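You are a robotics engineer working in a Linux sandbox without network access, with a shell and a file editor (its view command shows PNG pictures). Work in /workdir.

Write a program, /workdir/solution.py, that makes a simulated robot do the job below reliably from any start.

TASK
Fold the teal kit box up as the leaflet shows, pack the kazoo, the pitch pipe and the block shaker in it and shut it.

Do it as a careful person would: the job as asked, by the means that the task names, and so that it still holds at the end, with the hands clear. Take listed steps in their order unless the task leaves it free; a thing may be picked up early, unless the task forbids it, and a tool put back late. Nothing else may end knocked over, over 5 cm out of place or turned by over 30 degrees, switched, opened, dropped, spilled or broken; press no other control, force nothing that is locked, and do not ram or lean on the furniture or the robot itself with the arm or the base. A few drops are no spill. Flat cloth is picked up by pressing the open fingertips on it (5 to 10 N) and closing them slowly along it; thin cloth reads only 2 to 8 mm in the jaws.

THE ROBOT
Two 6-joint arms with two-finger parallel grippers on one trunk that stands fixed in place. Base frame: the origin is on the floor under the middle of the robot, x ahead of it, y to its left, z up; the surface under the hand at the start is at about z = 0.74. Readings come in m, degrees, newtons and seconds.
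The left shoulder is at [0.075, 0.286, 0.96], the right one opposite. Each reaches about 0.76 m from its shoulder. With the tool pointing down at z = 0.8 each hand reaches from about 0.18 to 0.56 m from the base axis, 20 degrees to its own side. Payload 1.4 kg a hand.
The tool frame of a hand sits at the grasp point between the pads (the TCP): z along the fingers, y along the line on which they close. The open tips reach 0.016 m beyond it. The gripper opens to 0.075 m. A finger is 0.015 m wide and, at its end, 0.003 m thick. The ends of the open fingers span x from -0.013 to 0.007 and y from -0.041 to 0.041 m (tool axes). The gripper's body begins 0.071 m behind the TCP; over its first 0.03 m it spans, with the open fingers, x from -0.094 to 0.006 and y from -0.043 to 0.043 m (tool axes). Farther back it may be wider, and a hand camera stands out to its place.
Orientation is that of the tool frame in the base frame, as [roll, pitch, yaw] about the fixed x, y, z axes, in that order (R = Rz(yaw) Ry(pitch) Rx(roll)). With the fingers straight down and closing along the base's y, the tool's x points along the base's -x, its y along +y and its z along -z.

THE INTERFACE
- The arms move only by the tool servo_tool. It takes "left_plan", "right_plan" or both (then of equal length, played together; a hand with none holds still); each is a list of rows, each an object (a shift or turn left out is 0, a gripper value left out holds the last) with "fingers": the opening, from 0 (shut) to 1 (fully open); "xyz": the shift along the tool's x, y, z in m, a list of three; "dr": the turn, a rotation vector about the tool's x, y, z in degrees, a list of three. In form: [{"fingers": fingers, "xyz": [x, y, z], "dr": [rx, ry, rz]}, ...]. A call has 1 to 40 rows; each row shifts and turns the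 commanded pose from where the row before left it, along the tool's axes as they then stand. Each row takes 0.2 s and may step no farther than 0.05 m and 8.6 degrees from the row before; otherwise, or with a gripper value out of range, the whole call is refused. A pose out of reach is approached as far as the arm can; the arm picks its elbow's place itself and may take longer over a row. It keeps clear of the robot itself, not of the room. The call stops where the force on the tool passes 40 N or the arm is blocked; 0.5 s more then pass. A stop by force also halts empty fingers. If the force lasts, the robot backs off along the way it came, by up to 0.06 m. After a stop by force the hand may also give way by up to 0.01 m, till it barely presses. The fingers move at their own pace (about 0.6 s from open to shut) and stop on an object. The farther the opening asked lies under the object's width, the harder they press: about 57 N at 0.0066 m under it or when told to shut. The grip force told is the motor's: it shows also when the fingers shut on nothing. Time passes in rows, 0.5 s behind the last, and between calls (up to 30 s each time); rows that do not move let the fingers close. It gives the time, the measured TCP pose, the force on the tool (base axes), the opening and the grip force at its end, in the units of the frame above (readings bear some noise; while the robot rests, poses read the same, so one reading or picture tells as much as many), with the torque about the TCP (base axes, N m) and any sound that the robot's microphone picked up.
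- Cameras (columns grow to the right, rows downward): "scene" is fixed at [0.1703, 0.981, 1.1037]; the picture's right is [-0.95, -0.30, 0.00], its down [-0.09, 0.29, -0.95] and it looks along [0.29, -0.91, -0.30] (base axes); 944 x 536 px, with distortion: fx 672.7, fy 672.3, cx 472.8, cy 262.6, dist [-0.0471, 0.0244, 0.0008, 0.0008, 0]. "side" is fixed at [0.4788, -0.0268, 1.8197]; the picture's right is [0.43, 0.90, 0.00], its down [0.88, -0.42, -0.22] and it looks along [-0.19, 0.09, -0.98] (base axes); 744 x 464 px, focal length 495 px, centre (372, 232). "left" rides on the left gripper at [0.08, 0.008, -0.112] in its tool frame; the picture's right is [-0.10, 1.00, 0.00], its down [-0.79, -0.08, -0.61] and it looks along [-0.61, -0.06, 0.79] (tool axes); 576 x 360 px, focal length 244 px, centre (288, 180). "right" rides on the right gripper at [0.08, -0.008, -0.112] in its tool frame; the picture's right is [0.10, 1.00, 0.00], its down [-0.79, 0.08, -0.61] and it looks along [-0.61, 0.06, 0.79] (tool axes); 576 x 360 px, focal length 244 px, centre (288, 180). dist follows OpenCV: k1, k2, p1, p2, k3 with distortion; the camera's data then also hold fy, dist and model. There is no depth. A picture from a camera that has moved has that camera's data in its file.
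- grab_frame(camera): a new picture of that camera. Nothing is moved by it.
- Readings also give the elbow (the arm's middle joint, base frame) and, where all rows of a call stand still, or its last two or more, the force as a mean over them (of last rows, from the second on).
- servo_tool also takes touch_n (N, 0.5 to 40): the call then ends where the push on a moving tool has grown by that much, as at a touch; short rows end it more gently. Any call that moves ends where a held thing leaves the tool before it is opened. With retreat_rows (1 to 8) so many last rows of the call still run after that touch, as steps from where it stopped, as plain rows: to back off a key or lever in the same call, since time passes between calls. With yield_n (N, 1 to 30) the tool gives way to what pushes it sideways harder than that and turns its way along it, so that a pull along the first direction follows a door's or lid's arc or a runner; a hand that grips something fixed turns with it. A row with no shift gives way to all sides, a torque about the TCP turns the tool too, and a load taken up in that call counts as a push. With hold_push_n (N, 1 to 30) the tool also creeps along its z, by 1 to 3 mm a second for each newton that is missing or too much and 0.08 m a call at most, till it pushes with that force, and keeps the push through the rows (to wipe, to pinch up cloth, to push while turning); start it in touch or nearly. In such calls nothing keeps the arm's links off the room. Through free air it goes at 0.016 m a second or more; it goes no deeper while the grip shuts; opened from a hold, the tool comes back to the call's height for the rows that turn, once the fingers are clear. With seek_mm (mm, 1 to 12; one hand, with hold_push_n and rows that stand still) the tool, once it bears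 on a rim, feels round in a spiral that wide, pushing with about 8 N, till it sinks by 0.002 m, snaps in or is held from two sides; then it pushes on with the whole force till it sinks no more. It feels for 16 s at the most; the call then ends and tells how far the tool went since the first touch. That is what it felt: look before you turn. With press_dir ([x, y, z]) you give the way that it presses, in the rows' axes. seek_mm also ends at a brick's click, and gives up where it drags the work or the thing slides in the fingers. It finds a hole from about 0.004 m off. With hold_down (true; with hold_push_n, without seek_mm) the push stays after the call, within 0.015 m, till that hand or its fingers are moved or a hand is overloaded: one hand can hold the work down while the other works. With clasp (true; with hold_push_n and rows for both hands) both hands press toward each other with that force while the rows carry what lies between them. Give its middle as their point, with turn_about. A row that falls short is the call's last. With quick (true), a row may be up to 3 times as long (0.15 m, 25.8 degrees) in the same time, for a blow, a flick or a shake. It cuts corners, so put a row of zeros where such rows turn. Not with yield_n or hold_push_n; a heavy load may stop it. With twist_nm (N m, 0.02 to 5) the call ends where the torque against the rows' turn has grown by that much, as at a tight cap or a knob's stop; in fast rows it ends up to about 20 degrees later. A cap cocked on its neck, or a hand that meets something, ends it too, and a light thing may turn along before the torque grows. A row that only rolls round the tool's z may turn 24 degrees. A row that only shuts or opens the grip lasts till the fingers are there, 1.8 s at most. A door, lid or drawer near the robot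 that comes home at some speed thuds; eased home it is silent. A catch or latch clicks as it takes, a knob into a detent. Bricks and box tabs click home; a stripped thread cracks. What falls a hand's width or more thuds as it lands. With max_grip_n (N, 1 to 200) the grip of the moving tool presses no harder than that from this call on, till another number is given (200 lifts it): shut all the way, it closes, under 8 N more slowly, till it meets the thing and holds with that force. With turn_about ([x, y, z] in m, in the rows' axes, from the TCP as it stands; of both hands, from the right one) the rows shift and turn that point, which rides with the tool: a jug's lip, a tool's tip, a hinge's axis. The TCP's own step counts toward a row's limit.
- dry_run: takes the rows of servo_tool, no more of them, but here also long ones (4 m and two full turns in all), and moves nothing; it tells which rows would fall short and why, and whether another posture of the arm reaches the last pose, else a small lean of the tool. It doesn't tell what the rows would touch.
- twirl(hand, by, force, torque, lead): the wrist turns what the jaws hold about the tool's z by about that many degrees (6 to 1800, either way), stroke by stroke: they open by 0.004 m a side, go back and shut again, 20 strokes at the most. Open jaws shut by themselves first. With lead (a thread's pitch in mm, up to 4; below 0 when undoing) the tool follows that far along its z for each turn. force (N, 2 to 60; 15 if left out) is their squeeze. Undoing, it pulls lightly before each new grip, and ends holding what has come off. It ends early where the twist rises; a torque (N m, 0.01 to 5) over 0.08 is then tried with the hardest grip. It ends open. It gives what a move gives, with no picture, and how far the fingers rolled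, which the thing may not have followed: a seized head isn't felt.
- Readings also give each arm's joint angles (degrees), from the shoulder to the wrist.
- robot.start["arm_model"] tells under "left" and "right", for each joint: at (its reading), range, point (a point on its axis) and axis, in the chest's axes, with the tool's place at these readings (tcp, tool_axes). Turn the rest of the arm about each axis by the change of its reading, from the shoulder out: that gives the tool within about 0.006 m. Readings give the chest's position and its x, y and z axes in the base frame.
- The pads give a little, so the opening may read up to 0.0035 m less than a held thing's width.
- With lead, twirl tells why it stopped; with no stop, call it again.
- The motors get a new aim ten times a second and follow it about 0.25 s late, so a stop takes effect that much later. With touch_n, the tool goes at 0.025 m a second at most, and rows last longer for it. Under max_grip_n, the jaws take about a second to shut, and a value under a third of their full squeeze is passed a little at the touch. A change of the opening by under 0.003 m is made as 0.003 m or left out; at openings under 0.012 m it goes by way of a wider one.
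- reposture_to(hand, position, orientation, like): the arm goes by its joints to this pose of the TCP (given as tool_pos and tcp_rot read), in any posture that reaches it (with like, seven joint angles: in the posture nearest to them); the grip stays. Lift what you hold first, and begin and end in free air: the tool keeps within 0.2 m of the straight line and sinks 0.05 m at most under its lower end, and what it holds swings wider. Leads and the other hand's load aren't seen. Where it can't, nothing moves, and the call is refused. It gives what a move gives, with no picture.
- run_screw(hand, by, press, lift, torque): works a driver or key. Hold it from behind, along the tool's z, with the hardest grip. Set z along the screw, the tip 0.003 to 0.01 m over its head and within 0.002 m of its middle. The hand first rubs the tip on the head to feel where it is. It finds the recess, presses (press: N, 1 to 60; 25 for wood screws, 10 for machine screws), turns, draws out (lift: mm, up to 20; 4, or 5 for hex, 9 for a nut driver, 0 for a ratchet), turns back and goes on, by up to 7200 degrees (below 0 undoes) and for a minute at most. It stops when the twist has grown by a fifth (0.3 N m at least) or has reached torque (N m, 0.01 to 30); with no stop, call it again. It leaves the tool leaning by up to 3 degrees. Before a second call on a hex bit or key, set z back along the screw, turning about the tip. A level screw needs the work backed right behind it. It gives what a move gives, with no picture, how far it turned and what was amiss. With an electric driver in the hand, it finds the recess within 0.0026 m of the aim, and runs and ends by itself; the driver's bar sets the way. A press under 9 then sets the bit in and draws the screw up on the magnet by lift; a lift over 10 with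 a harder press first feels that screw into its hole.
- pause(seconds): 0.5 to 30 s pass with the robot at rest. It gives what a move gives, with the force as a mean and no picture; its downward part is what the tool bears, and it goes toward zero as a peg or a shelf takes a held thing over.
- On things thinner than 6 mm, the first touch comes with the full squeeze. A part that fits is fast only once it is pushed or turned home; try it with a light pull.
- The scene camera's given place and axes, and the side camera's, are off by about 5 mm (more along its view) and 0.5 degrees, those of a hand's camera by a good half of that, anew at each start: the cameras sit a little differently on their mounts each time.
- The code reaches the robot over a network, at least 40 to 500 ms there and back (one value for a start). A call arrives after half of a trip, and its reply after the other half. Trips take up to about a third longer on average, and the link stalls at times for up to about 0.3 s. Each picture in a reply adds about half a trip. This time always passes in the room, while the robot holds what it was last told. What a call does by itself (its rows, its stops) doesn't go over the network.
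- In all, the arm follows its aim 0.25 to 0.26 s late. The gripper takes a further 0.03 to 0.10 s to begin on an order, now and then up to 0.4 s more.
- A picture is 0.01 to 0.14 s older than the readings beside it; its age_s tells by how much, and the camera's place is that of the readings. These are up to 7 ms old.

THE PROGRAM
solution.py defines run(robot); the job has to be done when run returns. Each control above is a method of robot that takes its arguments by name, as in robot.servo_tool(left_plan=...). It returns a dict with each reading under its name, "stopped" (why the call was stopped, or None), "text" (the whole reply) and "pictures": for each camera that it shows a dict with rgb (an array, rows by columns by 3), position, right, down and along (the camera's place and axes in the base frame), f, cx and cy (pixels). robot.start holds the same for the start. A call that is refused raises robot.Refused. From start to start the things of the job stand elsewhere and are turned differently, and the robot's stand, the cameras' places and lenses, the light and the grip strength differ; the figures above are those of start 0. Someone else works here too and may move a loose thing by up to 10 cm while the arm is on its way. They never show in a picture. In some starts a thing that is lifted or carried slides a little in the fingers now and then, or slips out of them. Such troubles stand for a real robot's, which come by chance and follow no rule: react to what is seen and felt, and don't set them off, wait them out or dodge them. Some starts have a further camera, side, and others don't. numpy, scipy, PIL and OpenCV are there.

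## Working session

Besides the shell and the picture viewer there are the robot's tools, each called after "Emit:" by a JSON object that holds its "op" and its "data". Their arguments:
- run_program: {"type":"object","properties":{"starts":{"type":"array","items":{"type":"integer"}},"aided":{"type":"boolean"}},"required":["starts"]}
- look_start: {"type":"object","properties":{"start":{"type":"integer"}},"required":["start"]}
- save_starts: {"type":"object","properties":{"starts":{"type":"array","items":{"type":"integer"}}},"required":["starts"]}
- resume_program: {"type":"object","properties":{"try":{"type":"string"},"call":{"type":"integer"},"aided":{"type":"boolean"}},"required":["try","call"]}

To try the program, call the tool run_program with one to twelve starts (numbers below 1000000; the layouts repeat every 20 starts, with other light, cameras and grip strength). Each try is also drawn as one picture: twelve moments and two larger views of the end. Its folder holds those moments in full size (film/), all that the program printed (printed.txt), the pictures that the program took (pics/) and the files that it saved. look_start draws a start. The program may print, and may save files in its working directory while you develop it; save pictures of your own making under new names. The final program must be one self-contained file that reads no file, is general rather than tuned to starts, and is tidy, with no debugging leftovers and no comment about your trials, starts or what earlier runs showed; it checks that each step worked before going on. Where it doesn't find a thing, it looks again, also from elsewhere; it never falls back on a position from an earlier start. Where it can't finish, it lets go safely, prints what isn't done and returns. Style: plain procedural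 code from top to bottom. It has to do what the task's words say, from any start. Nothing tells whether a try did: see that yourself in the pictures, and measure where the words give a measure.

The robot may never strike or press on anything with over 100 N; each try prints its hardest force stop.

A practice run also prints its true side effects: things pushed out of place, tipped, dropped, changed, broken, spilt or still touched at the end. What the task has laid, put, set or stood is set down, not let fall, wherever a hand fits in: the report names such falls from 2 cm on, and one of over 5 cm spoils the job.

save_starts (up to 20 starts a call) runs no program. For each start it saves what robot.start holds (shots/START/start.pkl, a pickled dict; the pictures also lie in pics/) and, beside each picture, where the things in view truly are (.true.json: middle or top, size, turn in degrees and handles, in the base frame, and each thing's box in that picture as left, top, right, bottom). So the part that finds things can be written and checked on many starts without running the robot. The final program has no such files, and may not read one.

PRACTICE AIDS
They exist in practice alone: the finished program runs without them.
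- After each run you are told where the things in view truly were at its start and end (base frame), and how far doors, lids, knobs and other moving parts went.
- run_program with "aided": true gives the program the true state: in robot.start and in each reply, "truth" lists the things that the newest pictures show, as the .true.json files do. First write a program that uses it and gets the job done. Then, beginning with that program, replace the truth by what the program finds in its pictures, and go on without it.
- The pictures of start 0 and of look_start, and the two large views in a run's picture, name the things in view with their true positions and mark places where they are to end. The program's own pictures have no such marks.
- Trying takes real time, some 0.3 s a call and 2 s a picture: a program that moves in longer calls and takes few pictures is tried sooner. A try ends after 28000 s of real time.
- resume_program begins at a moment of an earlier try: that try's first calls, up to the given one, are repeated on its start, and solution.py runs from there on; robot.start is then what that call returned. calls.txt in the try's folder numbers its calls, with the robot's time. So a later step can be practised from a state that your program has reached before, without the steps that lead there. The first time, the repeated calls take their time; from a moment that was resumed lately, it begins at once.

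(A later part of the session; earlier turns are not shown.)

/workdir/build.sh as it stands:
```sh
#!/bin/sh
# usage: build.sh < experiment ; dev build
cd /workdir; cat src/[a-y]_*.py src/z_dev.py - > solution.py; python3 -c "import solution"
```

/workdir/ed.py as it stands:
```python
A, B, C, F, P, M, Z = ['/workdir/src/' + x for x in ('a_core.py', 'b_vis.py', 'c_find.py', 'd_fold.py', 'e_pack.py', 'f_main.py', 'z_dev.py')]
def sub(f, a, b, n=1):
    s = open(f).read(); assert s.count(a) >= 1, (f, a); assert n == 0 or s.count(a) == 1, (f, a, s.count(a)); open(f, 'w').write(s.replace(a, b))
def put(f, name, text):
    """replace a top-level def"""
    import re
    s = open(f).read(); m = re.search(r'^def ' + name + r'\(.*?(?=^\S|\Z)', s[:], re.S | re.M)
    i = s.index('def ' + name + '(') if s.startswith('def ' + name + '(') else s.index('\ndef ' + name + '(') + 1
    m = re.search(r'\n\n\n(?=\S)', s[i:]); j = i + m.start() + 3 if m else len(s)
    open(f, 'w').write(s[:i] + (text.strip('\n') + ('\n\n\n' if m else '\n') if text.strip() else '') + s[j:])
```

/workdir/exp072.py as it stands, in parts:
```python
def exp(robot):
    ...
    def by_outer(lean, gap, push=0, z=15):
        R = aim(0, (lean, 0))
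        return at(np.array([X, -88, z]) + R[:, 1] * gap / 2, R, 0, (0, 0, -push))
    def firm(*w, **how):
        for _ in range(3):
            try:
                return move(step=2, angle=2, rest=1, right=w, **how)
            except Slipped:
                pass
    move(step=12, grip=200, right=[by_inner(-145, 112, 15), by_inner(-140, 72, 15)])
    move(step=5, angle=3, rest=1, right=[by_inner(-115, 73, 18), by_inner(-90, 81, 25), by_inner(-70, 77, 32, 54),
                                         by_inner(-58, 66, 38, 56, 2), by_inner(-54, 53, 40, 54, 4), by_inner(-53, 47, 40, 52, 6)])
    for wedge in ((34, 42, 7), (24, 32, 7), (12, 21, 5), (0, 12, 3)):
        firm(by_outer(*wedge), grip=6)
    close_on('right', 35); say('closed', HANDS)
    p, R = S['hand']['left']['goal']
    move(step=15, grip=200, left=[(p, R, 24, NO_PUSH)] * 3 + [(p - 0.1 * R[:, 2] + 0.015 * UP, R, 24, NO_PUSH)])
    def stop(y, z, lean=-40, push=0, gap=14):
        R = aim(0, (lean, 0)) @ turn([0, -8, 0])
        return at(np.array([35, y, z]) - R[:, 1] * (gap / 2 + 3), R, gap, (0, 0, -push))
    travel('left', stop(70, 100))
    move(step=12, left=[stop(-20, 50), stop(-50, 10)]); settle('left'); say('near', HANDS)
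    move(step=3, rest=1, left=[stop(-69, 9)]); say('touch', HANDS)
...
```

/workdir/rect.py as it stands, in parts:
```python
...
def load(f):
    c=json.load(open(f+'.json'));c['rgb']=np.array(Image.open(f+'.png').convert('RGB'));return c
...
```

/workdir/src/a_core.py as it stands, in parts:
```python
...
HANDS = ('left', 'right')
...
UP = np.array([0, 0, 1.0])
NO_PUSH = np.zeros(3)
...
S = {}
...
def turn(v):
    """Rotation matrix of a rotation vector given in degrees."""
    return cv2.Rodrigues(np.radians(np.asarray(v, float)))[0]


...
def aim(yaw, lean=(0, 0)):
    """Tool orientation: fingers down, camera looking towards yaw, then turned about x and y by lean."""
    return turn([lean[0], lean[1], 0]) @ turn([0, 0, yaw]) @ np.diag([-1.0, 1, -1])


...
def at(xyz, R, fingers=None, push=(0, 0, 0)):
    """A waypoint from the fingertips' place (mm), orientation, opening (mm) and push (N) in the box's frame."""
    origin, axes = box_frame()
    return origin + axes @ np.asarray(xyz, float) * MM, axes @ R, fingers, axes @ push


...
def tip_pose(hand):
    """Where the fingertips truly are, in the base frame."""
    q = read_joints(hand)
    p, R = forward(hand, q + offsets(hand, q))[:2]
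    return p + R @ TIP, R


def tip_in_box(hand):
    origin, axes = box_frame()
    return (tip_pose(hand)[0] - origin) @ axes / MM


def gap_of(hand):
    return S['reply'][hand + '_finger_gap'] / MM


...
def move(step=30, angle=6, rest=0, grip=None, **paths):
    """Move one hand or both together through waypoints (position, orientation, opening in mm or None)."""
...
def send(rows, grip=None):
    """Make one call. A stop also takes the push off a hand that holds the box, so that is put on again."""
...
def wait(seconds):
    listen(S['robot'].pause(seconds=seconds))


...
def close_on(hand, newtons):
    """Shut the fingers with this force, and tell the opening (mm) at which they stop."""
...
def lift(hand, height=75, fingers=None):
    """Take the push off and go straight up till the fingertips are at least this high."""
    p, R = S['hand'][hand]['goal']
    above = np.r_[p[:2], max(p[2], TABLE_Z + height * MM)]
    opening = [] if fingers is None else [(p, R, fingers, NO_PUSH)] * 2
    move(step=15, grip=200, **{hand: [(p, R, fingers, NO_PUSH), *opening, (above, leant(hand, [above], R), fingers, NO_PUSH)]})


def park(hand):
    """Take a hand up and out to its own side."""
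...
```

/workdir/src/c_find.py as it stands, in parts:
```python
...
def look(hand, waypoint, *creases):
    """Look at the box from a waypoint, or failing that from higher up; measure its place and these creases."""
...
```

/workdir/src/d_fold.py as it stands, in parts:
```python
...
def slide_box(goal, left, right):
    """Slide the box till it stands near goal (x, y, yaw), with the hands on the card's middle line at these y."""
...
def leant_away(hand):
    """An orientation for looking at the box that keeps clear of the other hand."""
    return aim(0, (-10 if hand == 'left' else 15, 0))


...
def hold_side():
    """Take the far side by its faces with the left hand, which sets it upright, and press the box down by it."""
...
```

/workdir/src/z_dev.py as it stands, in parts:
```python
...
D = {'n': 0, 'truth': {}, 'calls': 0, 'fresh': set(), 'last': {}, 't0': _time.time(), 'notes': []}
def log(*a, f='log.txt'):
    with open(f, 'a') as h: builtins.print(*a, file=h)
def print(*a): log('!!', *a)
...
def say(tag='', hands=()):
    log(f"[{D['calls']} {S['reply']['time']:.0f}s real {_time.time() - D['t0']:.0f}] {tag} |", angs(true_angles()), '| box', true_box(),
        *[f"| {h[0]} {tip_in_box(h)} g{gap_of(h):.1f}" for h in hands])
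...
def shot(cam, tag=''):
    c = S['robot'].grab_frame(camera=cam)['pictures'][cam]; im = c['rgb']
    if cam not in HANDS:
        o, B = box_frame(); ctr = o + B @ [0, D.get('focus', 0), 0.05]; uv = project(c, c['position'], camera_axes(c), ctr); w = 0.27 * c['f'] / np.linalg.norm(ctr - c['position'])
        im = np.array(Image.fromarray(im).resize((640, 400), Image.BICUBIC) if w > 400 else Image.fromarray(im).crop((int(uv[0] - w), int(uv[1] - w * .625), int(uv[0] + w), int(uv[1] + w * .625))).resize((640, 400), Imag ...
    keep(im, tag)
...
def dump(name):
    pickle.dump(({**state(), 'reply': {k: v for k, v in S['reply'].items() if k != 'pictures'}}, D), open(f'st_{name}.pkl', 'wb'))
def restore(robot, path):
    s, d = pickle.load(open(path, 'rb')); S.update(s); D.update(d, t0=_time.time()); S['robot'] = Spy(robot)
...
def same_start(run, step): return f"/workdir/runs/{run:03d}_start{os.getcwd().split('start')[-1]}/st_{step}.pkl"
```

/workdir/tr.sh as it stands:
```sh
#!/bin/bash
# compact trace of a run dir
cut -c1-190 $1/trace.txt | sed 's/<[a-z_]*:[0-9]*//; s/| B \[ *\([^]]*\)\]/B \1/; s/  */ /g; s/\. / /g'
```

```bash
cd /workdir && for d in runs/076_start6 runs/077_start13; do ./tr.sh $d | tail -n +9 | cut -c1-125; cut -c1-250 $d/log.txt | grep -E "ERR|TEXT.*reach"; done
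```

```text
276 794s | nS91 nFE100 FW78 WT92 IW14 fFE92 B 409 125 -15 | r[-41.4 -72.7 26.1] g51.5/1 F[ 0 -0 5.] 
277 796s firm:1648 | nS92 nFE102 FW81 WT86 IW25 fS90 fFE94 B 409 125 -15 | r[-42.2 -71.3 25 ] g44.8/5 F[-0 -3 10.] 
278 798s firm:1648 | WT83 IW30 fS90 fFE89 B 408 126 -16 | r[-42.5 -69.9 29 ] g43.1/6 F[ 1 -0 1.] stopped in row 4 (right hand
279 800s firm:1648 | B 408 126 -16 | l[78.3 38.1 7.6] g2.2/31 F[-3 -0 10.] 
280 802s firm:1648 | FW82 B 408 126 -16 | r[-43 -71.5 26.6] g42.3/3 F[-3 -4 11.] 
281 804s firm:1648 | nFE101 B 408 126 -16 | r[-42.5 -70.5 32.7] g40.9/3 F[ 0 -1 2.] stopped in row 6 (right hand): the held t
282 805s firm:1648 | WT84 IW28 B 408 126 -16 | l[78.8 38.7 7.7] g2.2/31 F[-1 1 10.] 
283 808s firm:1648 | IW29 B 408 126 -16 | r[-42.7 -71.4 29.8] g40.9/3 F[-1 -3 12.] 
284 810s firm:1648 | nFE100 FW83 WT80 IW36 B 408 126 -16 | r[-42.7 -72.2 32 ] g40.9/5 F[-2 -5 10.] 
285 811s close_on:293 | nS89 nFE90 FW89 WT86 IW78 B 408 126 -16 | r[-42.4 -80.7 25.5] g15.1/14 F[-2 -4 10.] 
286 812s close_on:293 | nFE91 FW91 WT80 IW83 fFE90 B 408 126 -16 | r[-42.2 -79.8 25.7] g14.0/29 F[-1 -2 9.] 
287 813s close_on:293 | B 408 126 -16 | r[-42.2 -79.8 25.6] g13.7/30 F[-1 -3 9.] 
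288 816s | WT80 IW84 B 408 126 -16 | l[ 79.2 93.8 105.6] g24.4/0 F[ 1 -0 -0.] 
289 821s travel:225 | WT79 IW85 B 408 126 -16 | l[ 34.4 62.9 102.9] g14.3/0 F[ 1 2 -0.] 
290 823s | fS89 B 408 126 -16 | l[34.1 -5.7 69.7] g14.3/0 F[3 2 1.] 
   TEXT left hand out of reach, approached as far as the arm can: row 8 (row 8: the arm would meet the other arm; short by 0.015 m and 1.0 degrees)
ERR Failed('a move was cut short (out of reach)') ["exp:move(step=12, left=[stop(-20, 50), stop(-50, 10)]); settle('left'); sa", 'move:play({hand: solve(hand, poses[hand] + poses[hand][-1:] * rest) for han', 'play:send({hand: [step_to(hand, *row) for
242 762s | nS80 FW91 nFE101 WT19 IW76 fFE94 B 404 138 -14 | r[-42.3 -70.6 31.5] g51.5/2 F[-1 -2 8.] 
243 765s firm:1648 | nS84 FW89 nFE89 WT25 IW106 fFE90 B 403 139 -14 | r[-43.3 -71.4 22.5] g35.5/4 F[ 0 -1 2.] stopped in row 
244 767s firm:1648 | WT24 IW108 B 403 139 -14 | l[79.9 39.4 9.1] g2.2/32 F[ 1 0 10.] 
245 769s firm:1648 | IW110 B 403 139 -14 | r[-42.1 -72.4 21.9] g33.9/3 F[0 0 2.] stopped in row 4 (right hand): the held thin
246 771s firm:1648 | B 403 139 -14 | l[80.4 39.6 9.1] g2.2/33 F[ 3 2 12.] 
247 773s firm:1648 | nS85 IW117 B 403 139 -14 | r[-41.2 -75 18.8] g29.1/8 F[-1 0 4.] 
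248 775s firm:1648 | nS86 FW90 WT32 IW124 B 403 139 -14 | r[-43.3 -77.3 14.3] g22.1/6 F[-2 -1 7.] 
249 778s firm:1648 | WT39 B 403 139 -14 | r[-43.7 -79 11.9] g18.2/4 F[-2 -4 5.] 
250 780s firm:1648 | nS87 WT48 B 403 139 -14 | r[-43.6 -82.2 10.5] g13.4/4 F[-3 -4 3.] 
251 782s close_on:293 | WT56 IW123 B 403 139 -14 | r[-43.1 -83.6 10.3] g8.3/36 F[-1 1 2.] 
252 782s close_on:293 | WT57 IW122 B 403 139 -14 | r[-43.1 -83.7 10.2] g8.3/35 F[-1 -1 3.] 
253 786s | B 403 139 -14 | l[ 78.4 94.6 102.5] g24.3/0 F[-1 -1 -1.] 
254 791s travel:225 | WT58 IW121 B 403 139 -14 | l[ 33.6 63.5 104.3] g14.4/0 F[-0 -1 1.] 
255 795s | B 403 139 -14 | l[ 36.9 -58.6 18.4] g14.4/0 F[2 1 1.] 
256 796s settle:286 | B 403 139 -14 | l[ 34.7 -58.2 16 ] g14.4/0 F[-1 0 1.] 
257 798s | B 404 139 -14 | l[ 35.4 -62.9 16.1] g14.4/0 F[0 1 1.] 
   TEXT left hand out of reach, approached as far as the arm can: row 4 (row 4: the arm would meet the other arm; short by 0.003 m and 0.0 degrees)
ERR Failed('a move was cut short (out of reach)') ["exp:move(step=3, rest=1, left=[stop(-69, 9)]); say('touch', HANDS)", 'move:play({hand: solve(hand, poses[hand] + poses[hand][-1:] * rest) for han', 'play:send({hand: [step_to(hand, *row) for row in 
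```

```bash
cd /workdir && grep -h "room " runs/058_start*/log.txt; python3 - <<'E'
import json,glob
for s in (13,6):
  for f in sorted(glob.glob(f'shots/{s}/pics/*.true.json')):
    t=json.load(open(f))
    t=t if isinstance(t,list) else t.get('things',t)
    for x in t:
        if 'leaflet' in x['name']: print(s,f,json.dumps(x)[:420])
E
grep -hE "^\[.*==" runs/058_start*/log.txt | sed 's/real [0-9]*//; s/|.*| box/box/' | awk '{printf "%s ", $0; if ($0 ~ /== 5/) print ""}' | sed 's/\[[0-9]* [0-9]*s \] ==//g; s/  */ /g; s/[a-z]*_[a-z_]* //g'
```

```text
  room 489 None
[25 54s real 37] == 1 make_room |  | box [292. -78.   6.]
  room 558 ([0.663, 0.304, 0.873], [0.42, 0.193, 0.265], -89.0)
!! Trying to make room for the folding: the right hand cannot reach [0.314, -0.006, 0.818].
[91 131s real 101] == 1 make_room |  | box [384. 251. -10.]
  room 521 ([0.61, 0.089, 0.873], [0.42, 0.193, 0.265], -91.0)
[21 54s real 36] == 1 make_room |  | box [365. 103.  -3.]
  room 474 ([0.566, 0.144, 0.873], [0.42, 0.193, 0.265], -85.0)
[25 52s real 36] == 1 make_room |  | box [302. 129.   3.]
  room 527 None
[25 60s real 40] == 1 make_room |  | box [290. 202.  29.]
  room 682 None
[34 75s real 55] == 1 make_room |  | box [482. 163.  24.]
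13 shots/13/pics/000_left.true.json {"name": "leaflet", "centre": [0.61, 0.089, 0.873], "size": [0.42, 0.193, 0.265], "yaw": -91.0, "tilt": 0, "foot_top_z": [0.74, 1.005], "box": [164, 187, 477, 360]}
13 shots/13/pics/000_right.true.json {"name": "leaflet", "centre": [0.61, 0.089, 0.873], "size": [0.42, 0.193, 0.265], "yaw": -91.0, "tilt": 0, "foot_top_z": [0.74, 1.005], "box": [318, 198, 576, 360]}
13 shots/13/pics/000_scene.true.json {"name": "leaflet", "centre": [0.61, 0.089, 0.873], "size": [0.42, 0.193, 0.265], "yaw": -91.0, "tilt": 0, "foot_top_z": [0.74, 1.005], "box": [138, 79, 428, 345]}
13 shots/13/pics/000_side.true.json {"name": "leaflet", "centre": [0.61, 0.089, 0.873], "size": [0.42, 0.193, 0.265], "yaw": -91.0, "tilt": 0, "foot_top_z": [0.74, 1.005], "box": [346, 1, 538, 242]}
 0 box [292. -78. 6.] 1 box [292. -78. 6.] 2 box [356. 102. 0.] 3 box [356. 102. 0.] 4 box [356. 102. 0.] 5 box [401. 149. -16.] 
 0 box [384. 251. -10.] 1 box [384. 251. -10.] 2 box [375. 106. -2.] 3 box [375. 106. -2.] 4 box [375. 106. -2.] 5 box [419. 154. -15.] 
 0 box [365. 103. -3.] 1 box [365. 103. -3.] 2 box [363. 110. 0.] 3 box [363. 110. 0.] 4 box [362. 110. 0.] 5 box [406. 139. -14.] 
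 0 box [302. 129. 3.] 1 box [302. 129. 3.] 2 box [341. 100. 1.] 3 box [341. 100. 1.] 4 box [341. 100. 1.] 5 box [387. 170. -7.] 
 0 box [290. 202. 29.] 1 box [290. 202. 29.] 2 box [359. 107. 3.] 3 box [359. 107. 3.] 4 box [359. 107. 3.] 0 box [482. 163. 24.] 1 box [482. 163. 24.] 2 box [373. 100. 1.] 3 box [373. 100. 1.] 4 box [373. 100. 1.] 5 box [412. 126. -16.] 
```

View /workdir/runs/077_start13/film.png

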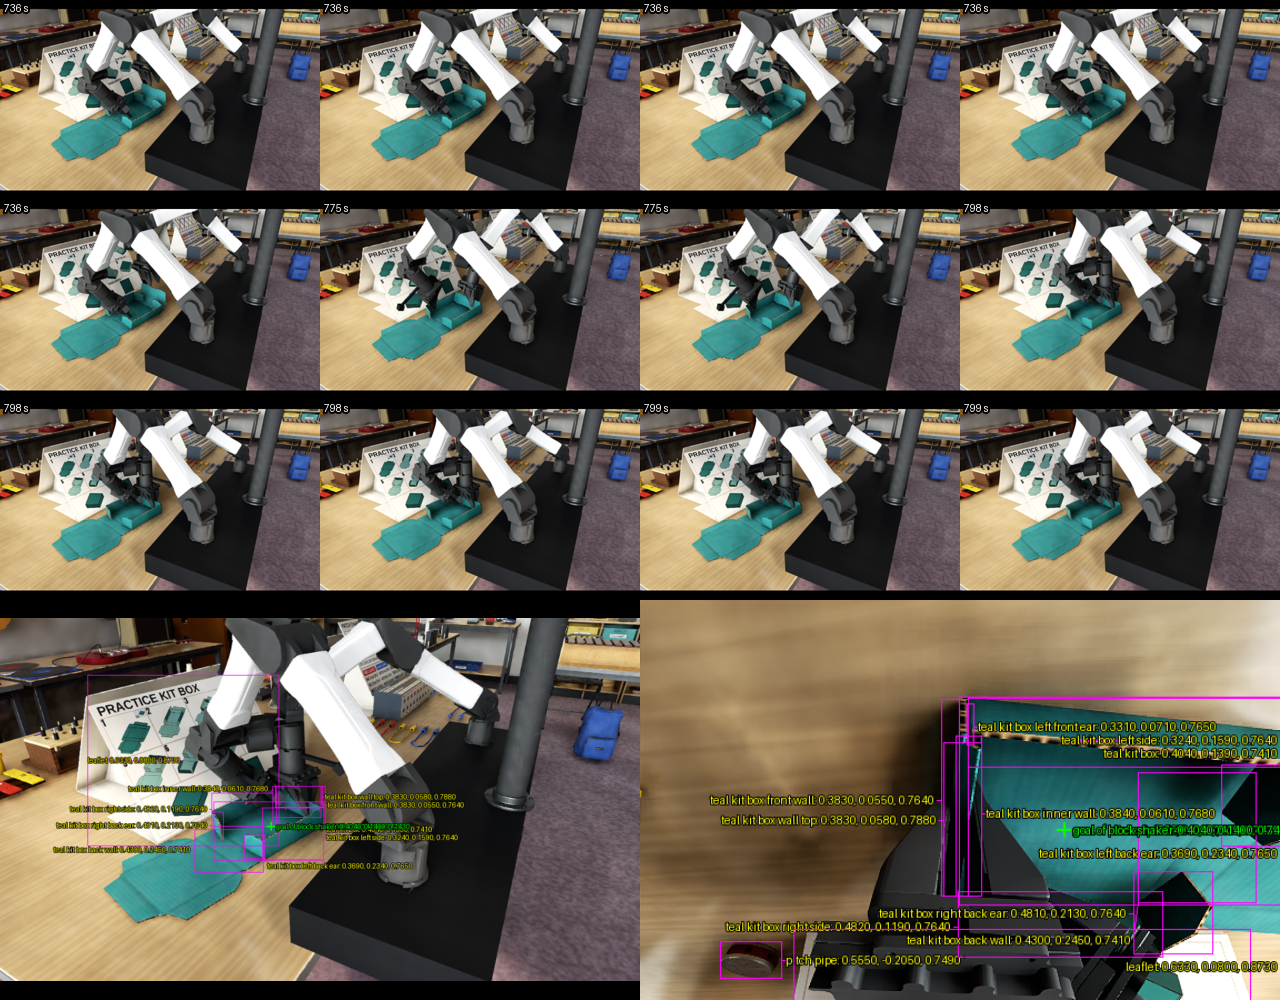

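```bash
cd /workdir && ./tr.sh runs/058_start13 | awk '$1>180 && $1<222' | cut -c1-110
```

```text
181 554s pinch:937 | B 362 110 0 | l[ -14.1 -151.5 8.4] g74.9/0 F[-2 2 1.] 
182 556s pinch:940 | B 362 110 0 | l[ -15.7 -151.3 0.6] g74.6/0 F[-3 4 17.] 
183 559s pinch:948 | B 362 108 0 | l[ -13.6 -148.2 1 ] g66.2/10 F[-1 1 14.] 
184 562s pinch:954 | WT7 IW7 B 362 108 0 | l[ -14.8 -144.5 4.2] g65.3/13 F[ 2 -6 23.] 
185 567s pinch:955 | WT5 IW-0 fS80 fFE106 B 369 114 -2 | l[ -13.8 -132.7 10.2] g38.7/0 F[-5 -4 24.] 
186 574s pinch:963 | B 369 114 -2 
187 579s pinch:964 | fS74 fFE86 B 377 117 -5 | l[ -14.9 -150.3 70.7] g74.9/0 F[-5 4 1.] 
188 581s travel:221 | B 377 117 -5 | l[ -13.7 -126.3 79.7] g74.9/0 F[ 4 -4 -0.] 
190 584s pinch:937 | B 377 117 -5 | l[ -14.9 -151 9.7] g74.9/0 F[ 0 -1 2.] 
191 587s pinch:940 | B 377 117 -5 | l[ -16 -150.8 0.3] g74.6/0 F[-2 3 17.] 
192 589s pinch:948 | B 377 116 -5 | l[ -14.1 -149.2 0.6] g64.6/10 F[-0 -3 14.] 
193 596s pinch:955 | WT24 IW16 fS82 nBE87 fFE92 B 388 127 -9 | l[ -14.6 -139.2 12.5] g43.8/7 F[-4 -5 22.] 
194 604s pinch:963 | WT23 IW17 B 388 127 -9 
195 608s pinch:964 | WT8 IW4 fS74 fFE86 B 390 128 -9 | l[ -15.1 -149.4 71.4] g74.9/0 F[-5 6 -1.] 
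196 610s travel:221 | B 390 128 -9 | l[ -14.3 -126.4 80.1] g74.9/0 F[ 5 -5 -1.] 
198 613s pinch:937 | B 390 128 -9 | l[ -13.9 -151.4 9.6] g74.9/0 F[ 3 -1 0.] 
199 616s pinch:940 | B 390 128 -9 | l[ -16.3 -149.6 -0 ] g74.9/0 F[-0 1 16.] 
200 618s pinch:948 | B 390 126 -8 | l[ -14.8 -147.4 -0 ] g68.8/8 F[ 3 -4 16.] 
201 625s pinch:955 | nFE83 WT21 IW30 fS85 fFE82 fBE83 B 400 136 -12 | l[ -17.2 -142.3 13.6] g39.4/10 F[-3 -7 2
202 632s pinch:958 | WT18 IW36 fS87 fFE84 B 405 138 -14 | l[ -20.5 -135.9 10 ] g38.4/5 F[-6 -8 28.] 
203 638s pinch:962 | WT16 IW38 B 405 139 -14 
204 646s pinch:963 | IW40 fS89 fFE85 B 406 139 -14 
205 651s pinch:964 | nS74 nFE83 WT7 IW20 fS74 fFE86 B 407 140 -14 | l[ -14.8 -149.3 71.2] g74.6/0 F[-0 -0 0.] 
206 653s travel:221 | B 407 140 -14 | l[ -14 -125.1 79.4] g74.6/0 F[ 5 -3 -0.] 
208 656s pinch:937 | B 407 140 -14 | l[ -15.7 -147.4 7.6] g74.6/0 F[ 2 -0 1.] 
209 658s pinch:940 | B 407 140 -14 | l[ -16.7 -147.7 -0.2] g74.2/0 F[ 3 -1 16.] 
210 660s pinch:948 | B 406 138 -14 | l[ -15.1 -144.5 -0.3] g68.2/11 F[ 3 -4 16.] 
211 665s pinch:955 | FW4 nFE89 WT25 IW71 fS82 fFE99 B 407 139 -14 | l[ -19.4 -125.8 12.3] g42.9/0 F[-4 -4 26.]
212 669s pinch:958 | nS75 FW0 nFE95 WT26 IW117 fS84 fFE105 B 407 139 -14 | l[ -19.4 -112.5 4.8] g24.3/0 F[-5 -
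213 671s pinch:960 | nFE96 WT25 IW120 fS85 fFE106 B 407 139 -14 | l[ -19.2 -110.8 5.2] g24.3/0 F[-4 -4 29.] 
214 673s pinch:961 | nFE97 WT23 IW135 fS86 fFE108 B 407 139 -14 | l[ -18.8 -108.2 4.4] g18.6/0 F[-4 -1 28.] 
215 680s pinch:962 | nS76 IW136 B 407 139 -14 
216 688s pinch:963 | WT22 B 407 139 -14 
217 692s pinch:964 | nFE83 WT12 IW81 fS74 fFE86 B 407 139 -14 | l[ -16.5 -145.6 70.4] g74.9/0 F[-5 4 -1.] 
218 694s travel:221 | B 407 139 -14 | l[ -14.2 -124.9 77.6] g74.9/0 F[ 2 -1 -1.] 
220 699s travel:221 | B 407 139 -14 | l[-10.3 25.7 75.6] g0.0/38 F[ 3 -0 0.] 
221 701s hold_down:357 | B 407 139 -14 | l[-9.9 25.6 10.8] g0.0/38 F[2 1 1.] 
```

```bash
cd /workdir && python3 - <<'E'
exec(open('/workdir/ed.py').read())
f='exp072.py'
sub(f,"""    for wedge in ((34, 42, 7), (24, 32, 7), (12, 21, 5), (0, 12, 3)):
        firm(by_outer(*wedge), grip=6)
""","""    for wedge in ((34, 42, 6), (24, 32, 6), (12, 21, 4), (0, 12, 2)):
        send({'right': [{'fingers': wedge[1] / 75}]}, 25)
        firm(by_outer(*wedge), grip=25)
""")
sub(f,"R[:, 1] * gap / 2, R, 0, (0, 0, -push))","R[:, 1] * gap / 2, R, None, (0, 0, -push))")
sub(f,"X = -42","X = -56")
sub(f,"R = aim(0, (lean, 0)) @ turn([0, -8, 0])","R = aim(-6, (lean, 0))")
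sub(f,"np.array([35, y, z])","np.array([45, y, z])")
sub(f,"lean=-40","lean=-42")
E
./build.sh < exp072.py
```

```text
(no output)
```

Emit:
{"op": "resume_program", "data": {"try": "058_start6", "call": 267, "aided": true}}

```text
start 6: the program ran to its end; ended at 809 s after 20 calls; force stops 0; side effects: wb box front is still touched; wb box inner is still touched; wb box right side is still touched; picture: runs/078_start6/film.png
truly, at the start (base frame, m): teal kit box middle [0.482, 0.163, 0.741], turned 24.0 degrees; kazoo middle [0.415, -0.081, 0.753], turned -4.0 degrees; teal kit box inside top [0.482, 0.164, 0.743], turned 24.0 degrees; pitch pipe middle [0.545, -0.192, 0.749], turned -105.0 degrees; block shaker middle [0.706, -0.077, 0.755], turned 180.0 degrees; teal kit box left side middle [0.387, 0.12, 0.741], turned to 0.0 degrees (shut 90.0, open 0.0); teal kit box left back ear middle [0.343, 0.219, 0.741], turned to 0.0 degrees (shut 90.0, open 0.0); teal kit box left front ear middle [0.433, 0.018, 0.741], turned to -0.0 degrees (shut 90.0, open 0.0); teal kit box back wall middle [0.437, 0.262, 0.741], turned to -0.0 degrees (shut 90.0, open 0.0); teal kit box front wall middle [0.527, 0.063, 0.741], turned to -0.0 degrees (shut 90.0, open 0.0); teal kit box left lid wing middle [0.307, 0.321, 0.741], turned to 0.0 degrees (shut 90.0, open 0.0); teal kit box wall top middle [0.538, 0.04, 0.741], turned to -0.0 degrees (shut 90.0, open 0.0); teal kit box inner wall middle [0.548, 0.016, 0.741], turned to 0.0 degrees (shut 90.0, open 0.0); teal kit box lid middle [0.394, 0.357, 0.741], turned to 0.0 degrees (shut 90.0, open 0.0); teal kit box right side middle [0.577, 0.206, 0.741], turned to 0.0 degrees (shut 90.0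, open 0.0); teal kit box right back ear middle [0.532, 0.305, 0.741], turned to 0.0 degrees (shut 90.0, open 0.0)
truly, at the end (base frame, m): teal kit box middle [0.409, 0.125, 0.741], turned -15.0 degrees; kazoo middle [0.429, -0.259, 0.753], turned 13.0 degrees; teal kit box inside top [0.41, 0.127, 0.743], turned -15.0 degrees; pitch pipe middle [0.545, -0.192, 0.749], turned -105.0 degrees; block shaker middle [0.706, -0.077, 0.755], turned 180.0 degrees; teal kit box left front ear middle [0.336, 0.059, 0.764], turned to 89.5 degrees (shut 90.0, open 0.0); teal kit box right back ear middle [0.489, 0.199, 0.764], turned to 69.9 degrees (shut 90.0, open 0.0); teal kit box front wall middle [0.386, 0.041, 0.764], turned to 88.5 degrees (shut 90.0, open 0.0); teal kit box right side middle [0.488, 0.104, 0.764], turned to 89.8 degrees (shut 90.0, open 0.0); teal kit box inner wall middle [0.39, 0.054, 0.766], turned to 74.4 degrees (shut 90.0, open 0.0); teal kit box wall top middle [0.387, 0.044, 0.787], turned to 88.0 degrees (shut 90.0, open 0.0); teal kit box left side middle [0.33, 0.147, 0.764], turned to 89.1 degrees (shut 90.0, open 0.0); teal kit box back wall middle [0.438, 0.231, 0.741], turned to 0.0 degrees (shut 90.0, open 0.0); teal kit box right front ear middle [0.438, 0.031, 0.764], turned to 89.5 degrees (shut 90.0, open 0.0); teal kit box left back ear middle [0.378, 0.223, 0.764], turned to 84.0 degrees (shut 90.0, open 0.0); teal kit box right lid wing middle [0.557, 0.309, 0.742], turned to 0.0 degrees (shut 90.0, open 0.0)
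truly, parts that move: teal kit box left side turns from 90 (shut) to 0 (open) degrees: 0 at the start, 0 to 92.1 on the way, 89.1 at the end; teal kit box left back ear turns from 90 (shut) to 0 (open) degrees: 0 at the start, 0 to 84 on the way, 84 at the end; teal kit box left front ear turns from 90 (shut) to 0 (open) degrees: -0 at the start, -0 to 100.6 on the way, 89.5 at the end; teal kit box back wall turns from 90 (shut) to 0 (open) degrees: -0 at the start, -0 to -0 on the way, 0 at the end; teal kit box front wall turns from 90 (shut) to 0 (open) degrees: -0 at the start, -0 to 88.5 on the way, 88.5 at the end; teal kit box left lid wing turns from 90 (shut) to 0 (open) degrees: 0 at the start, 0 to 0 on the way, 0 at the end; teal kit box wall top turns from 90 (shut) to 0 (open) degrees: -0 at the start, -0 to 92.5 on the way, 88 at the end; teal kit box inner wall turns from 90 (shut) to 0 (open) degrees: 0 at the start, 0 to 77.5 on the way, 74.4 at the end
```

Emit:
{"op": "resume_program", "data": {"try": "058_start13", "call": 233, "aided": true}}

```text
start 13: the program ran to its end; ended at 813 s after 36 calls; force stops 0; side effects: wb box front is still touched; wb box inner is still touched; wb box right side is still touched; picture: runs/079_start13/film.png
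truly, at the start (base frame, m): teal kit box middle [0.365, 0.103, 0.741], turned -3.0 degrees; kazoo middle [0.323, -0.196, 0.753], turned 91.0 degrees; teal kit box inside top [0.365, 0.104, 0.743], turned -3.0 degrees; pitch pipe middle [0.555, -0.205, 0.749], turned 166.0 degrees; block shaker middle [0.412, -0.341, 0.755], turned -123.0 degrees; teal kit box left side middle [0.261, 0.108, 0.741], turned to 0.0 degrees (shut 90.0, open 0.0); teal kit box front wall middle [0.359, -0.007, 0.741], turned to -0.0 degrees (shut 90.0, open 0.0); teal kit box left front ear middle [0.255, -0.003, 0.741], turned to -0.0 degrees (shut 90.0, open 0.0); teal kit box wall top middle [0.357, -0.032, 0.741], turned to -0.0 degrees (shut 90.0, open 0.0); teal kit box inner wall middle [0.356, -0.058, 0.741], turned to 0.0 degrees (shut 90.0, open 0.0); teal kit box back wall middle [0.371, 0.212, 0.741], turned to -0.0 degrees (shut 90.0, open 0.0); teal kit box right side middle [0.469, 0.097, 0.741], turned to 0.0 degrees (shut 90.0, open 0.0); teal kit box left back ear middle [0.267, 0.217, 0.741], turned to 0.0 degrees (shut 90.0, open 0.0); teal kit box right front ear middle [0.462, -0.015, 0.741], turned to -0.0 degrees (shut 90.0, open 0.0); teal kit box right back ear middle [0.475, 0.205, 0.741], turned to 0.0 degrees (shut 90.0, open 0.0); leaflet middle [0.61, 0.089, 0.873], turned -91.0 degrees
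truly, at the end (base frame, m): teal kit box middle [0.406, 0.133, 0.742], turned -15.0 degrees; kazoo middle [0.323, -0.196, 0.753], turned 91.0 degrees; teal kit box inside top [0.406, 0.134, 0.743], turned -15.0 degrees; pitch pipe middle [0.555, -0.205, 0.749], turned 166.0 degrees; block shaker middle [0.412, -0.341, 0.755], turned -123.0 degrees; teal kit box left front ear middle [0.333, 0.065, 0.765], turned to 90.0 degrees (shut 90.0, open 0.0); teal kit box right front ear middle [0.436, 0.039, 0.764], turned to 90.0 degrees (shut 90.0, open 0.0); teal kit box inner wall middle [0.386, 0.055, 0.768], turned to 119.8 degrees (shut 90.0, open 0.0); teal kit box front wall middle [0.384, 0.049, 0.764], turned to 90.6 degrees (shut 90.0, open 0.0); teal kit box wall top middle [0.385, 0.052, 0.788], turned to 59.6 degrees (shut 90.0, open 0.0); teal kit box right side middle [0.485, 0.112, 0.764], turned to 89.7 degrees (shut 90.0, open 0.0); teal kit box left side middle [0.326, 0.153, 0.764], turned to 87.9 degrees (shut 90.0, open 0.0); teal kit box right back ear middle [0.484, 0.206, 0.764], turned to 73.2 degrees (shut 90.0, open 0.0); teal kit box left back ear middle [0.372, 0.229, 0.765], turned to 86.9 degrees (shut 90.0, open 0.0); teal kit box back wall middle [0.433, 0.238, 0.742], turned to 0.0 degrees (shut 90.0, open 0.0); leaflet middle [0.633, 0.08, 0.873], turned -97.0 degrees
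truly, parts that move: teal kit box left side turns from 90 (shut) to 0 (open) degrees: 0 at the start, 0 to 87.9 on the way, 87.9 at the end; teal kit box front wall turns from 90 (shut) to 0 (open) degrees: -0 at the start, -0 to 91 on the way, 90.6 at the end; teal kit box left front ear turns from 90 (shut) to 0 (open) degrees: -0 at the start, -0 to 100.4 on the way, 90 at the end; teal kit box wall top turns from 90 (shut) to 0 (open) degrees: -0 at the start, -0 to 59.6 on the way, 59.6 at the end; teal kit box inner wall turns from 90 (shut) to 0 (open) degrees: 0 at the start, 0 to 125.4 on the way, 119.8 at the end; teal kit box back wall turns from 90 (shut) to 0 (open) degrees: -0 at the start, -0 to -0 on the way, 0 at the end; teal kit box right side turns from 90 (shut) to 0 (open) degrees: 0 at the start, 0 to 90.3 on the way, 89.7 at the end; teal kit box left back ear turns from 90 (shut) to 0 (open) degrees: 0 at the start, 0 to 87 on the way, 86.9 at the end
```

```bash
cd /workdir && for d in runs/078_start6 runs/079_start13; do ./tr.sh $d | tail -n +9 | sed 's/stopped in row.*left the tool.*/SLIP/' | cut -c1-125; cut -c1-250 $d/log.txt | grep -E "ERR|TEXT.*reach"; done
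```

```text
276 794s | nS91 nFE101 FW78 WT92 IW14 fFE91 B 409 125 -15 | r[-55.1 -72.3 26.7] g51.5/2 F[-1 1 6.] 
277 795s | nS92 WT84 IW30 B 409 125 -16 | r[-56.1 -72.8 25.9] g42.6/14 F[ 0 -1 6.] 
278 797s firm:1648 | nS91 nFE96 FW79 WT75 IW42 fFE89 B 409 126 -16 | r[-55.9 -70.9 27.7] g42.6/1 F[-0 -1 1.] SLIP
279 798s firm:1648 | nS90 nFE89 FW78 WT76 IW43 B 409 126 -16 | l[79.5 39.6 7.7] g2.2/31 F[1 1 9.] 
280 799s firm:1648 | FW79 WT72 IW50 B 409 126 -16 | r[-56.3 -73.2 23.4] g42.8/2 F[-1 -3 6.] 
281 800s | FW82 WT57 IW78 B 409 126 -16 | r[-55.7 -74.2 21.9] g32.5/8 F[-1 -3 8.] 
282 802s firm:1648 | FW87 WT86 IW60 B 409 126 -16 | r[-55 -72.4 12.8] g31.4/1 F[1 1 1.] SLIP
283 804s firm:1648 | B 409 126 -16 | l[79.2 40.5 7.5] g2.2/31 F[-1 0 11.] 
284 805s firm:1648 | IW65 B 409 126 -16 | r[-54.3 -77.6 11.7] g31.4/1 F[-1 0 2.] 
285 807s | FW88 WT88 IW74 B 409 125 -15 | r[-53.8 -77.2 12.3] g21.0/9 F[-0 -0 2.] SLIP
286 809s | B 409 125 -15 | l[79.2 39.3 7.5] g2.2/31 F[-1 -0 12.] 
ERR Slipped('a move was cut short (stopped in row 1 (right hand): the held thing left the tool; the commanded pose is now the measured one)') ["exp:send({'right': [{'fingers': wedge[1] / 75}]}, 25)", "send:raise (Slipped if stop and 'left the tool' i
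242 762s | nS80 FW91 nFE100 WT18 IW76 fFE98 B 404 138 -14 | r[-56.8 -71.6 32.3] g51.8/2 F[-1 -3 8.] 
243 764s | nS81 FW89 nFE97 WT16 IW87 fFE90 B 404 138 -14 | r[-57 -71.1 32 ] g42.2/3 F[-1 -4 10.] 
244 765s firm:1648 | nS82 FW90 nFE91 WT22 IW96 B 404 138 -14 | r[-57.3 -69.3 26.3] g41.9/2 F[0 1 1.] SLIP
245 767s firm:1648 | B 404 138 -14 | l[80.7 39.2 9.7] g2.2/32 F[ 2 2 12.] 
246 768s firm:1648 | IW100 B 404 138 -14 | r[-56.9 -71.6 23.3] g41.9/2 F[-1 -1 4.] 
247 770s | nS83 FW89 nFE89 WT22 IW110 B 404 138 -14 | r[-56.6 -72.7 22 ] g33.3/10 F[-0 -0 5.] 
248 772s firm:1648 | nS84 WT25 IW111 B 404 139 -14 | r[-57.5 -72.3 22.2] g31.7/4 F[ 1 -0 1.] SLIP
249 773s firm:1648 | B 404 139 -14 | l[80.5 40.1 9.8] g2.2/32 F[ 0 1 11.] 
250 775s firm:1648 | IW115 B 404 139 -14 | r[-57.6 -73.2 17.5] g31.4/1 F[-1 -2 5.] 
251 776s | nS86 FW90 WT32 IW122 B 404 139 -14 | r[-57.2 -76.5 14.4] g22.7/17 F[-2 -3 7.] 
252 778s firm:1648 | nS87 WT36 IW125 B 404 139 -14 | r[-56.5 -76.8 13.9] g19.8/7 F[2 2 1.] SLIP
253 780s firm:1648 | B 404 139 -14 | l[80.3 39.9 10 ] g2.2/33 F[ 3 -0 11.] 
254 782s firm:1648 | B 404 139 -14 | r[-57 -77.7 11.9] g19.8/3 F[-0 -2 4.] 
255 783s | FW91 WT44 B 404 139 -14 | r[-57.3 -79.8 10.9] g14.1/18 F[ 0 -1 4.] 
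256 786s firm:1648 | nS88 WT52 IW122 B 404 139 -14 | r[-57.4 -81.5 10.8] g11.8/4 F[ 1 -2 0.] SLIP
257 787s firm:1648 | B 404 139 -14 | l[80.5 41.1 9.7] g2.2/33 F[ 2 1 12.] 
258 789s firm:1648 | WT53 B 404 139 -14 | r[-56.9 -83 10.1] g11.8/4 F[-2 -3 2.] 
259 790s close_on:293 | WT56 B 404 139 -14 | r[-56.9 -84.2 10 ] g8.6/32 F[-3 -4 1.] 
260 791s close_on:293 | WT57 B 404 139 -14 | r[-56.8 -84.2 10 ] g8.3/32 F[-3 -4 1.] 
261 795s | WT58 IW121 B 404 138 -14 | l[ 77.9 95.6 106.1] g24.3/0 F[ 2 0 -0.] 
262 799s travel:225 | B 404 138 -14 | l[ 43 63.1 104.5] g14.4/0 F[-7 -3 0.] 
263 802s | B 404 138 -14 | l[ 44.7 -50.2 28.8] g14.1/0 F[-0 4 6.] 
264 804s settle:286 | IW120 B 404 137 -14 | l[ 44.4 -52.4 28.6] g14.1/0 F[-4 4 9.] 
265 806s settle:286 | WT59 B 404 136 -14 | l[ 45 -53.8 27.8] g13.8/0 F[-6 5 12.] 
266 807s settle:286 | B 405 135 -15 | l[ 45.7 -55.2 27.5] g13.8/0 F[-5 5 12.] 
267 810s | IW120 B 406 133 -15 | l[ 43.9 -71.2 27.2] g14.1/0 F[-2 8 13.] 
268 813s | B 406 133 -15 | l[ 43.5 -70 23.8] g13.1/0 F[-7 8 27.] 
   TEXT left hand out of reach, approached as far as the arm can: row 10 (row 10: the arm would meet the other arm; short by 0.011 m and 2.0 degrees)
ERR Failed('a move was cut short (out of reach)') ['exp:move(step=2, left=[stop(-69, 3, push=push) for push in (0, 1.5, 3, 4.5', 'move:play({hand: solve(hand, poses[hand] + poses[hand][-1:] * rest) for han', 'play:send({hand: [step_to(hand, *row) for
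```

```bash
cd /workdir
cat > exp080.py <<'E'
def exp(robot):
    restore(robot, same_start(58, 5))
    lift('left'); park('right')
    slide_box((365, 40, 0), 200, 20); say('slid'); dump('slid'); log('resume slid', D['calls'])
    roll()
def roll():
    hold_side()
    look('right', at((-15, -160, 100), leant_away('right')))
    X = -15
    def by_inner(y, z, lean, gap=50, push=0, order=-1, side=0):
        R = aim(0, (lean, 0))
        return at(np.array([X, y, z]) - R[:, 1] * gap / 2, R, gap if order == -1 else order, (0, -side, -push))
    def by_outer(lean, gap, push=0, z=15):
        R = aim(0, (lean, 0))
        return at(np.array([X, -88, z]) + R[:, 1] * gap / 2, R, gap, (0, 0, -push))
    def firm(*w, **how):
        for _ in range(3):
            try:
                return move(step=2, angle=2, rest=1, right=w, **how)
            except Slipped:
                pass
    move(step=12, grip=200, right=[by_inner(-145, 112, 15), by_inner(-140, 72, 15)])
    move(step=5, angle=3, rest=1, right=[by_inner(-115, 73, 18), by_inner(-90, 81, 25), by_inner(-70, 77, 32, 54),
                                         by_inner(-58, 66, 38, 56, 2), by_inner(-54, 53, 40, 54, 4), by_inner(-53, 47, 40, 52, 6)])
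    for wedge in ((34, 42, 6), (24, 32, 6), (12, 21, 4), (0, 12, 2)):
        firm(by_outer(*wedge), grip=25)
    close_on('right', 30); say('closed', HANDS)
    p, R = S['hand']['left']['goal']
    move(step=15, grip=200, left=[(p, R, 24, NO_PUSH)] * 3 + [(p - 0.1 * R[:, 2] + 0.015 * UP, R, 24, NO_PUSH)]); park('left')
    dump('clamped'); log('resume clamped', D['calls'])
    y, z = tip_in_box('right')[1:]
    for lean in (0, -8, -12, -16, -20, -24, -28):
        firm(by_inner(y + 4.5, z, lean, gap_of('right'), 14, None))
        say(f"lean {lean} true {np.degrees(np.arcsin(tip_pose('right')[1][2, 1])):.0f}", ['right'])
        if S['clicks'] >= 2: break
    wait(3); shot('scene', 'held')
    firm(by_inner(y + 4.5, z, lean, gap_of('right'), 3, None))
    lift('right', 100, 50); say('up', HANDS)
E
./build.sh < exp080.py
```

```text
(no output)
```

Emit:
{"op": "resume_program", "data": {"try": "058_start13", "call": 233, "aided": true}}

```text
start 13: the program ran to its end; ended at 912 s after 72 calls; force stops 0; side effects: none; picture: runs/080_start13/film.png
truly, at the start (base frame, m): teal kit box middle [0.365, 0.103, 0.741], turned -3.0 degrees; kazoo middle [0.323, -0.196, 0.753], turned 91.0 degrees; teal kit box inside top [0.365, 0.104, 0.743], turned -3.0 degrees; pitch pipe middle [0.555, -0.205, 0.749], turned 166.0 degrees; block shaker middle [0.412, -0.341, 0.755], turned -123.0 degrees; teal kit box left side middle [0.261, 0.108, 0.741], turned to 0.0 degrees (shut 90.0, open 0.0); teal kit box front wall middle [0.359, -0.007, 0.741], turned to -0.0 degrees (shut 90.0, open 0.0); teal kit box left front ear middle [0.255, -0.003, 0.741], turned to -0.0 degrees (shut 90.0, open 0.0); teal kit box wall top middle [0.357,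 -0.032, 0.741], turned to -0.0 degrees (shut 90.0, open 0.0); teal kit box inner wall middle [0.356, -0.058, 0.741], turned to 0.0 degrees (shut 90.0, open 0.0); teal kit box back wall middle [0.371, 0.212, 0.741], turned to -0.0 degrees (shut 90.0, open 0.0); teal kit box right side middle [0.469, 0.097, 0.741], turned to 0.0 degrees (shut 90.0, open 0.0); teal kit box left back ear middle [0.267, 0.217, 0.741], turned to 0.0 degrees (shut 90.0, open 0.0); teal kit box right front ear middle [0.462, -0.015, 0.741], turned to -0.0 degrees (shut 90.0, open 0.0); teal kit box right back ear middle [0.475, 0.205, 0.741], turned to 0.0 degrees (shut 90.0, open 0.0); leaflet middle [0.61, 0.089, 0.873], turned -91.0 degrees
truly, at the end (base frame, m): teal kit box middle [0.363, 0.059, 0.742], turned -2.0 degrees; kazoo middle [0.323, -0.196, 0.753], turned 91.0 degrees; teal kit box inside top [0.363, 0.061, 0.743], turned -2.0 degrees; pitch pipe middle [0.555, -0.205, 0.749], turned 166.0 degrees; block shaker middle [0.412, -0.341, 0.755], turned -123.0 degrees; teal kit box inner wall middle [0.36, -0.035, 0.793], turned to 66.4 degrees (shut 90.0, open 0.0); teal kit box wall top middle [0.359, -0.055, 0.781], turned to 36.6 degrees (shut 90.0, open 0.0); teal kit box left front ear middle [0.303, -0.025, 0.769], turned to 83.3 degrees (shut 90.0, open 0.0); teal kit box front wall middle [0.359, -0.041, 0.759], turned to 52.4 degrees (shut 90.0, open 0.0); teal kit box right front ear middle [0.42, -0.029, 0.771], turned to 84.8 degrees (shut 90.0, open 0.0); teal kit box left side middle [0.278, 0.062, 0.764], turned to 80.2 degrees (shut 90.0, open 0.0); teal kit box right side middle [0.451, 0.056, 0.763], turned to 74.0 degrees (shut 90.0, open 0.0); teal kit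 box left back ear middle [0.306, 0.146, 0.768], turned to 86.9 degrees (shut 90.0, open 0.0); teal kit box right back ear middle [0.43, 0.147, 0.77], turned to 73.2 degrees (shut 90.0, open 0.0); teal kit box back wall middle [0.367, 0.168, 0.741], turned to -0.0 degrees (shut 90.0, open 0.0); teal kit box lid flap middle [0.374, 0.372, 0.742], turned to 0.0 degrees (shut 90.0, open 0.0)
truly, parts that move: teal kit box left side turns from 90 (shut) to 0 (open) degrees: 0 at the start, 0 to 88.3 on the way, 80.2 at the end; teal kit box front wall turns from 90 (shut) to 0 (open) degrees: -0 at the start, -0 to 90.7 on the way, 52.4 at the end; teal kit box left front ear turns from 90 (shut) to 0 (open) degrees: -0 at the start, -0 to 100.4 on the way, 83.3 at the end; teal kit box wall top turns from 90 (shut) to 0 (open) degrees: -0 at the start, -0 to 66.7 on the way, 36.6 at the end; teal kit box inner wall turns from 90 (shut) to 0 (open) degrees: 0 at the start, 0 to 122.8 on the way, 66.4 at the end; teal kit box back wall turns from 90 (shut) to 0 (open) degrees: -0 at the start, -0.1 to 1.2 on the way, -0 at the end; teal kit box right side turns from 90 (shut) to 0 (open) degrees: 0 at the start, 0 to 90.3 on the way, 74 at the end; teal kit box left back ear turns from 90 (shut) to 0 (open) degrees: 0 at the start, 0 to 87 on the way, 86.9 at the end
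```

```bash
cd /workdir && for d in runs/080_start13; do ./tr.sh $d | tail -n 28 | grep -v " l\[" | sed 's/stopped in row.*left the tool.*/SLIP/' | cut -c1-125; cut -c1-150 $d/log.txt | grep -E "ERR|TEXT.*reach|fit|resume|lean" | sed 's/|.*//'; done
```

```text
276 850s roll:1656 | B 360 50 -2 | r[ -15.8 -163.6 65.4] g49.6/0 F[0 1 2.] 
277 856s roll:1657 | nS79 FW89 nFE100 WT17 IW78 fFE90 B 360 50 -2 | r[-15.9 -68.9 31 ] g51.2/2 F[-0 0 7.] 
278 858s firm:1653 | nS82 FW90 nFE92 WT22 IW94 B 360 50 -2 | r[-16.2 -67.9 25.9] g41.3/1 F[ 0 -1 1.] SLIP
280 861s firm:1653 | nFE91 IW101 B 360 50 -2 | r[-15.8 -71.1 21.9] g41.3/2 F[1 1 3.] 
281 864s firm:1653 | nS84 WT25 IW108 B 360 50 -2 | r[-16.3 -70.3 22.8] g31.7/3 F[-0 -1 1.] SLIP
283 867s firm:1653 | FW90 nFE90 IW112 B 360 50 -2 | r[-15.6 -72.8 20.3] g31.4/1 F[1 1 5.] 
284 870s firm:1653 | nS86 WT36 IW119 B 360 50 -2 | r[-16.3 -75.2 18.9] g20.5/4 F[-0 -1 0.] SLIP
286 873s firm:1653 | FW90 IW123 B 360 50 -2 | r[-16.1 -76.4 16.6] g20.2/2 F[-1 -2 7.] 
287 875s firm:1653 | nS87 WT52 B 360 50 -2 | r[-16.4 -80.1 15.1] g11.2/8 F[ 1 -1 -1.] SLIP
289 878s firm:1653 | B 360 50 -2 | r[-15 -81.9 14.8] g10.9/7 F[0 1 1.] 
290 880s close_on:293 | WT56 B 360 50 -2 | r[-14.7 -82.7 14.8] g8.3/32 F[2 3 3.] 
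291 881s close_on:293 | WT57 B 360 50 -2 | r[-14.8 -82.8 14.6] g8.3/32 F[2 2 1.] 
294 892s firm:1653 | B 360 50 -2 | r[-14.8 -83.8 12.7] g8.3/32 F[ 2 2 14.] 
295 894s firm:1653 | WT60 IW119 B 360 50 -2 | r[-17.6 -83 11.7] g10.2/34 F[-3 -5 15.] 
296 896s firm:1653 | WT62 IW118 B 360 50 -2 | r[-17.9 -83.7 11.8] g12.5/34 F[-4 -7 14.] 
297 898s firm:1653 | WT64 IW116 fS90 B 360 50 -2 | r[-18 -84.4 11.7] g14.7/32 F[-1 -4 14.] 
298 900s firm:1653 | WT65 IW115 B 360 54 -2 | r[-18.5 -81.3 11.5] g16.3/32 F[ 0 -4 14.] 
299 901s firm:1653 | nS88 WT66 IW114 B 360 54 -2 | r[-18.6 -81.8 11.3] g18.9/33 F[-0 -3 12.] 
300 903s firm:1653 | WT67 IW113 B 361 60 -2 | r[-19.2 -77 11.6] g20.5/34 F[ 3 -1 14.] 
301 906s roll:1670 | B 361 60 -2 
303 909s firm:1653 | WT64 IW116 BW1 B 361 60 -2 | r[-20 -78.1 18.3] g20.2/28 F[5 2 6.] 
305 912s lift:345 | nS80 FW52 nFE83 WT37 IW66 BW-0 fS74 fFE85 B 363 59 -2 | r[-15.6 -87.7 99.1] g50.2/0 F[ 3 5 -1.] 
  237 fit l ok 147/279 d[-0. -1. -0.]  box [406. 132. -16.] err [-0. -7. -2.]
  249 fit l ok 152/265 d[  1. -11.  -0.]  box [359.  47.  -6.] err [ -0. -11.  -1.]
  266 fit l ok 143/277 d[-0. -6.  0.]  box [362.  42.  -3.] err [ 2. -9. -1.]
resume slid 266
  275 fit r ok 141/350 d[ 5. -1.  0.]  box [360.  42.  -3.] err [-0. -8. -1.]
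resume clamped 293
[294 892s real 238] lean 0 true -0 
[295 894s real 242] lean -8 true -7 
[296 896s real 246] lean -12 true -11 
[297 898s real 250] lean -16 true -14 
[298 900s real 254] lean -20 true -17 
[299 901s real 258] lean -24 true -21 
[300 903s real 261] lean -28 true -24 
```

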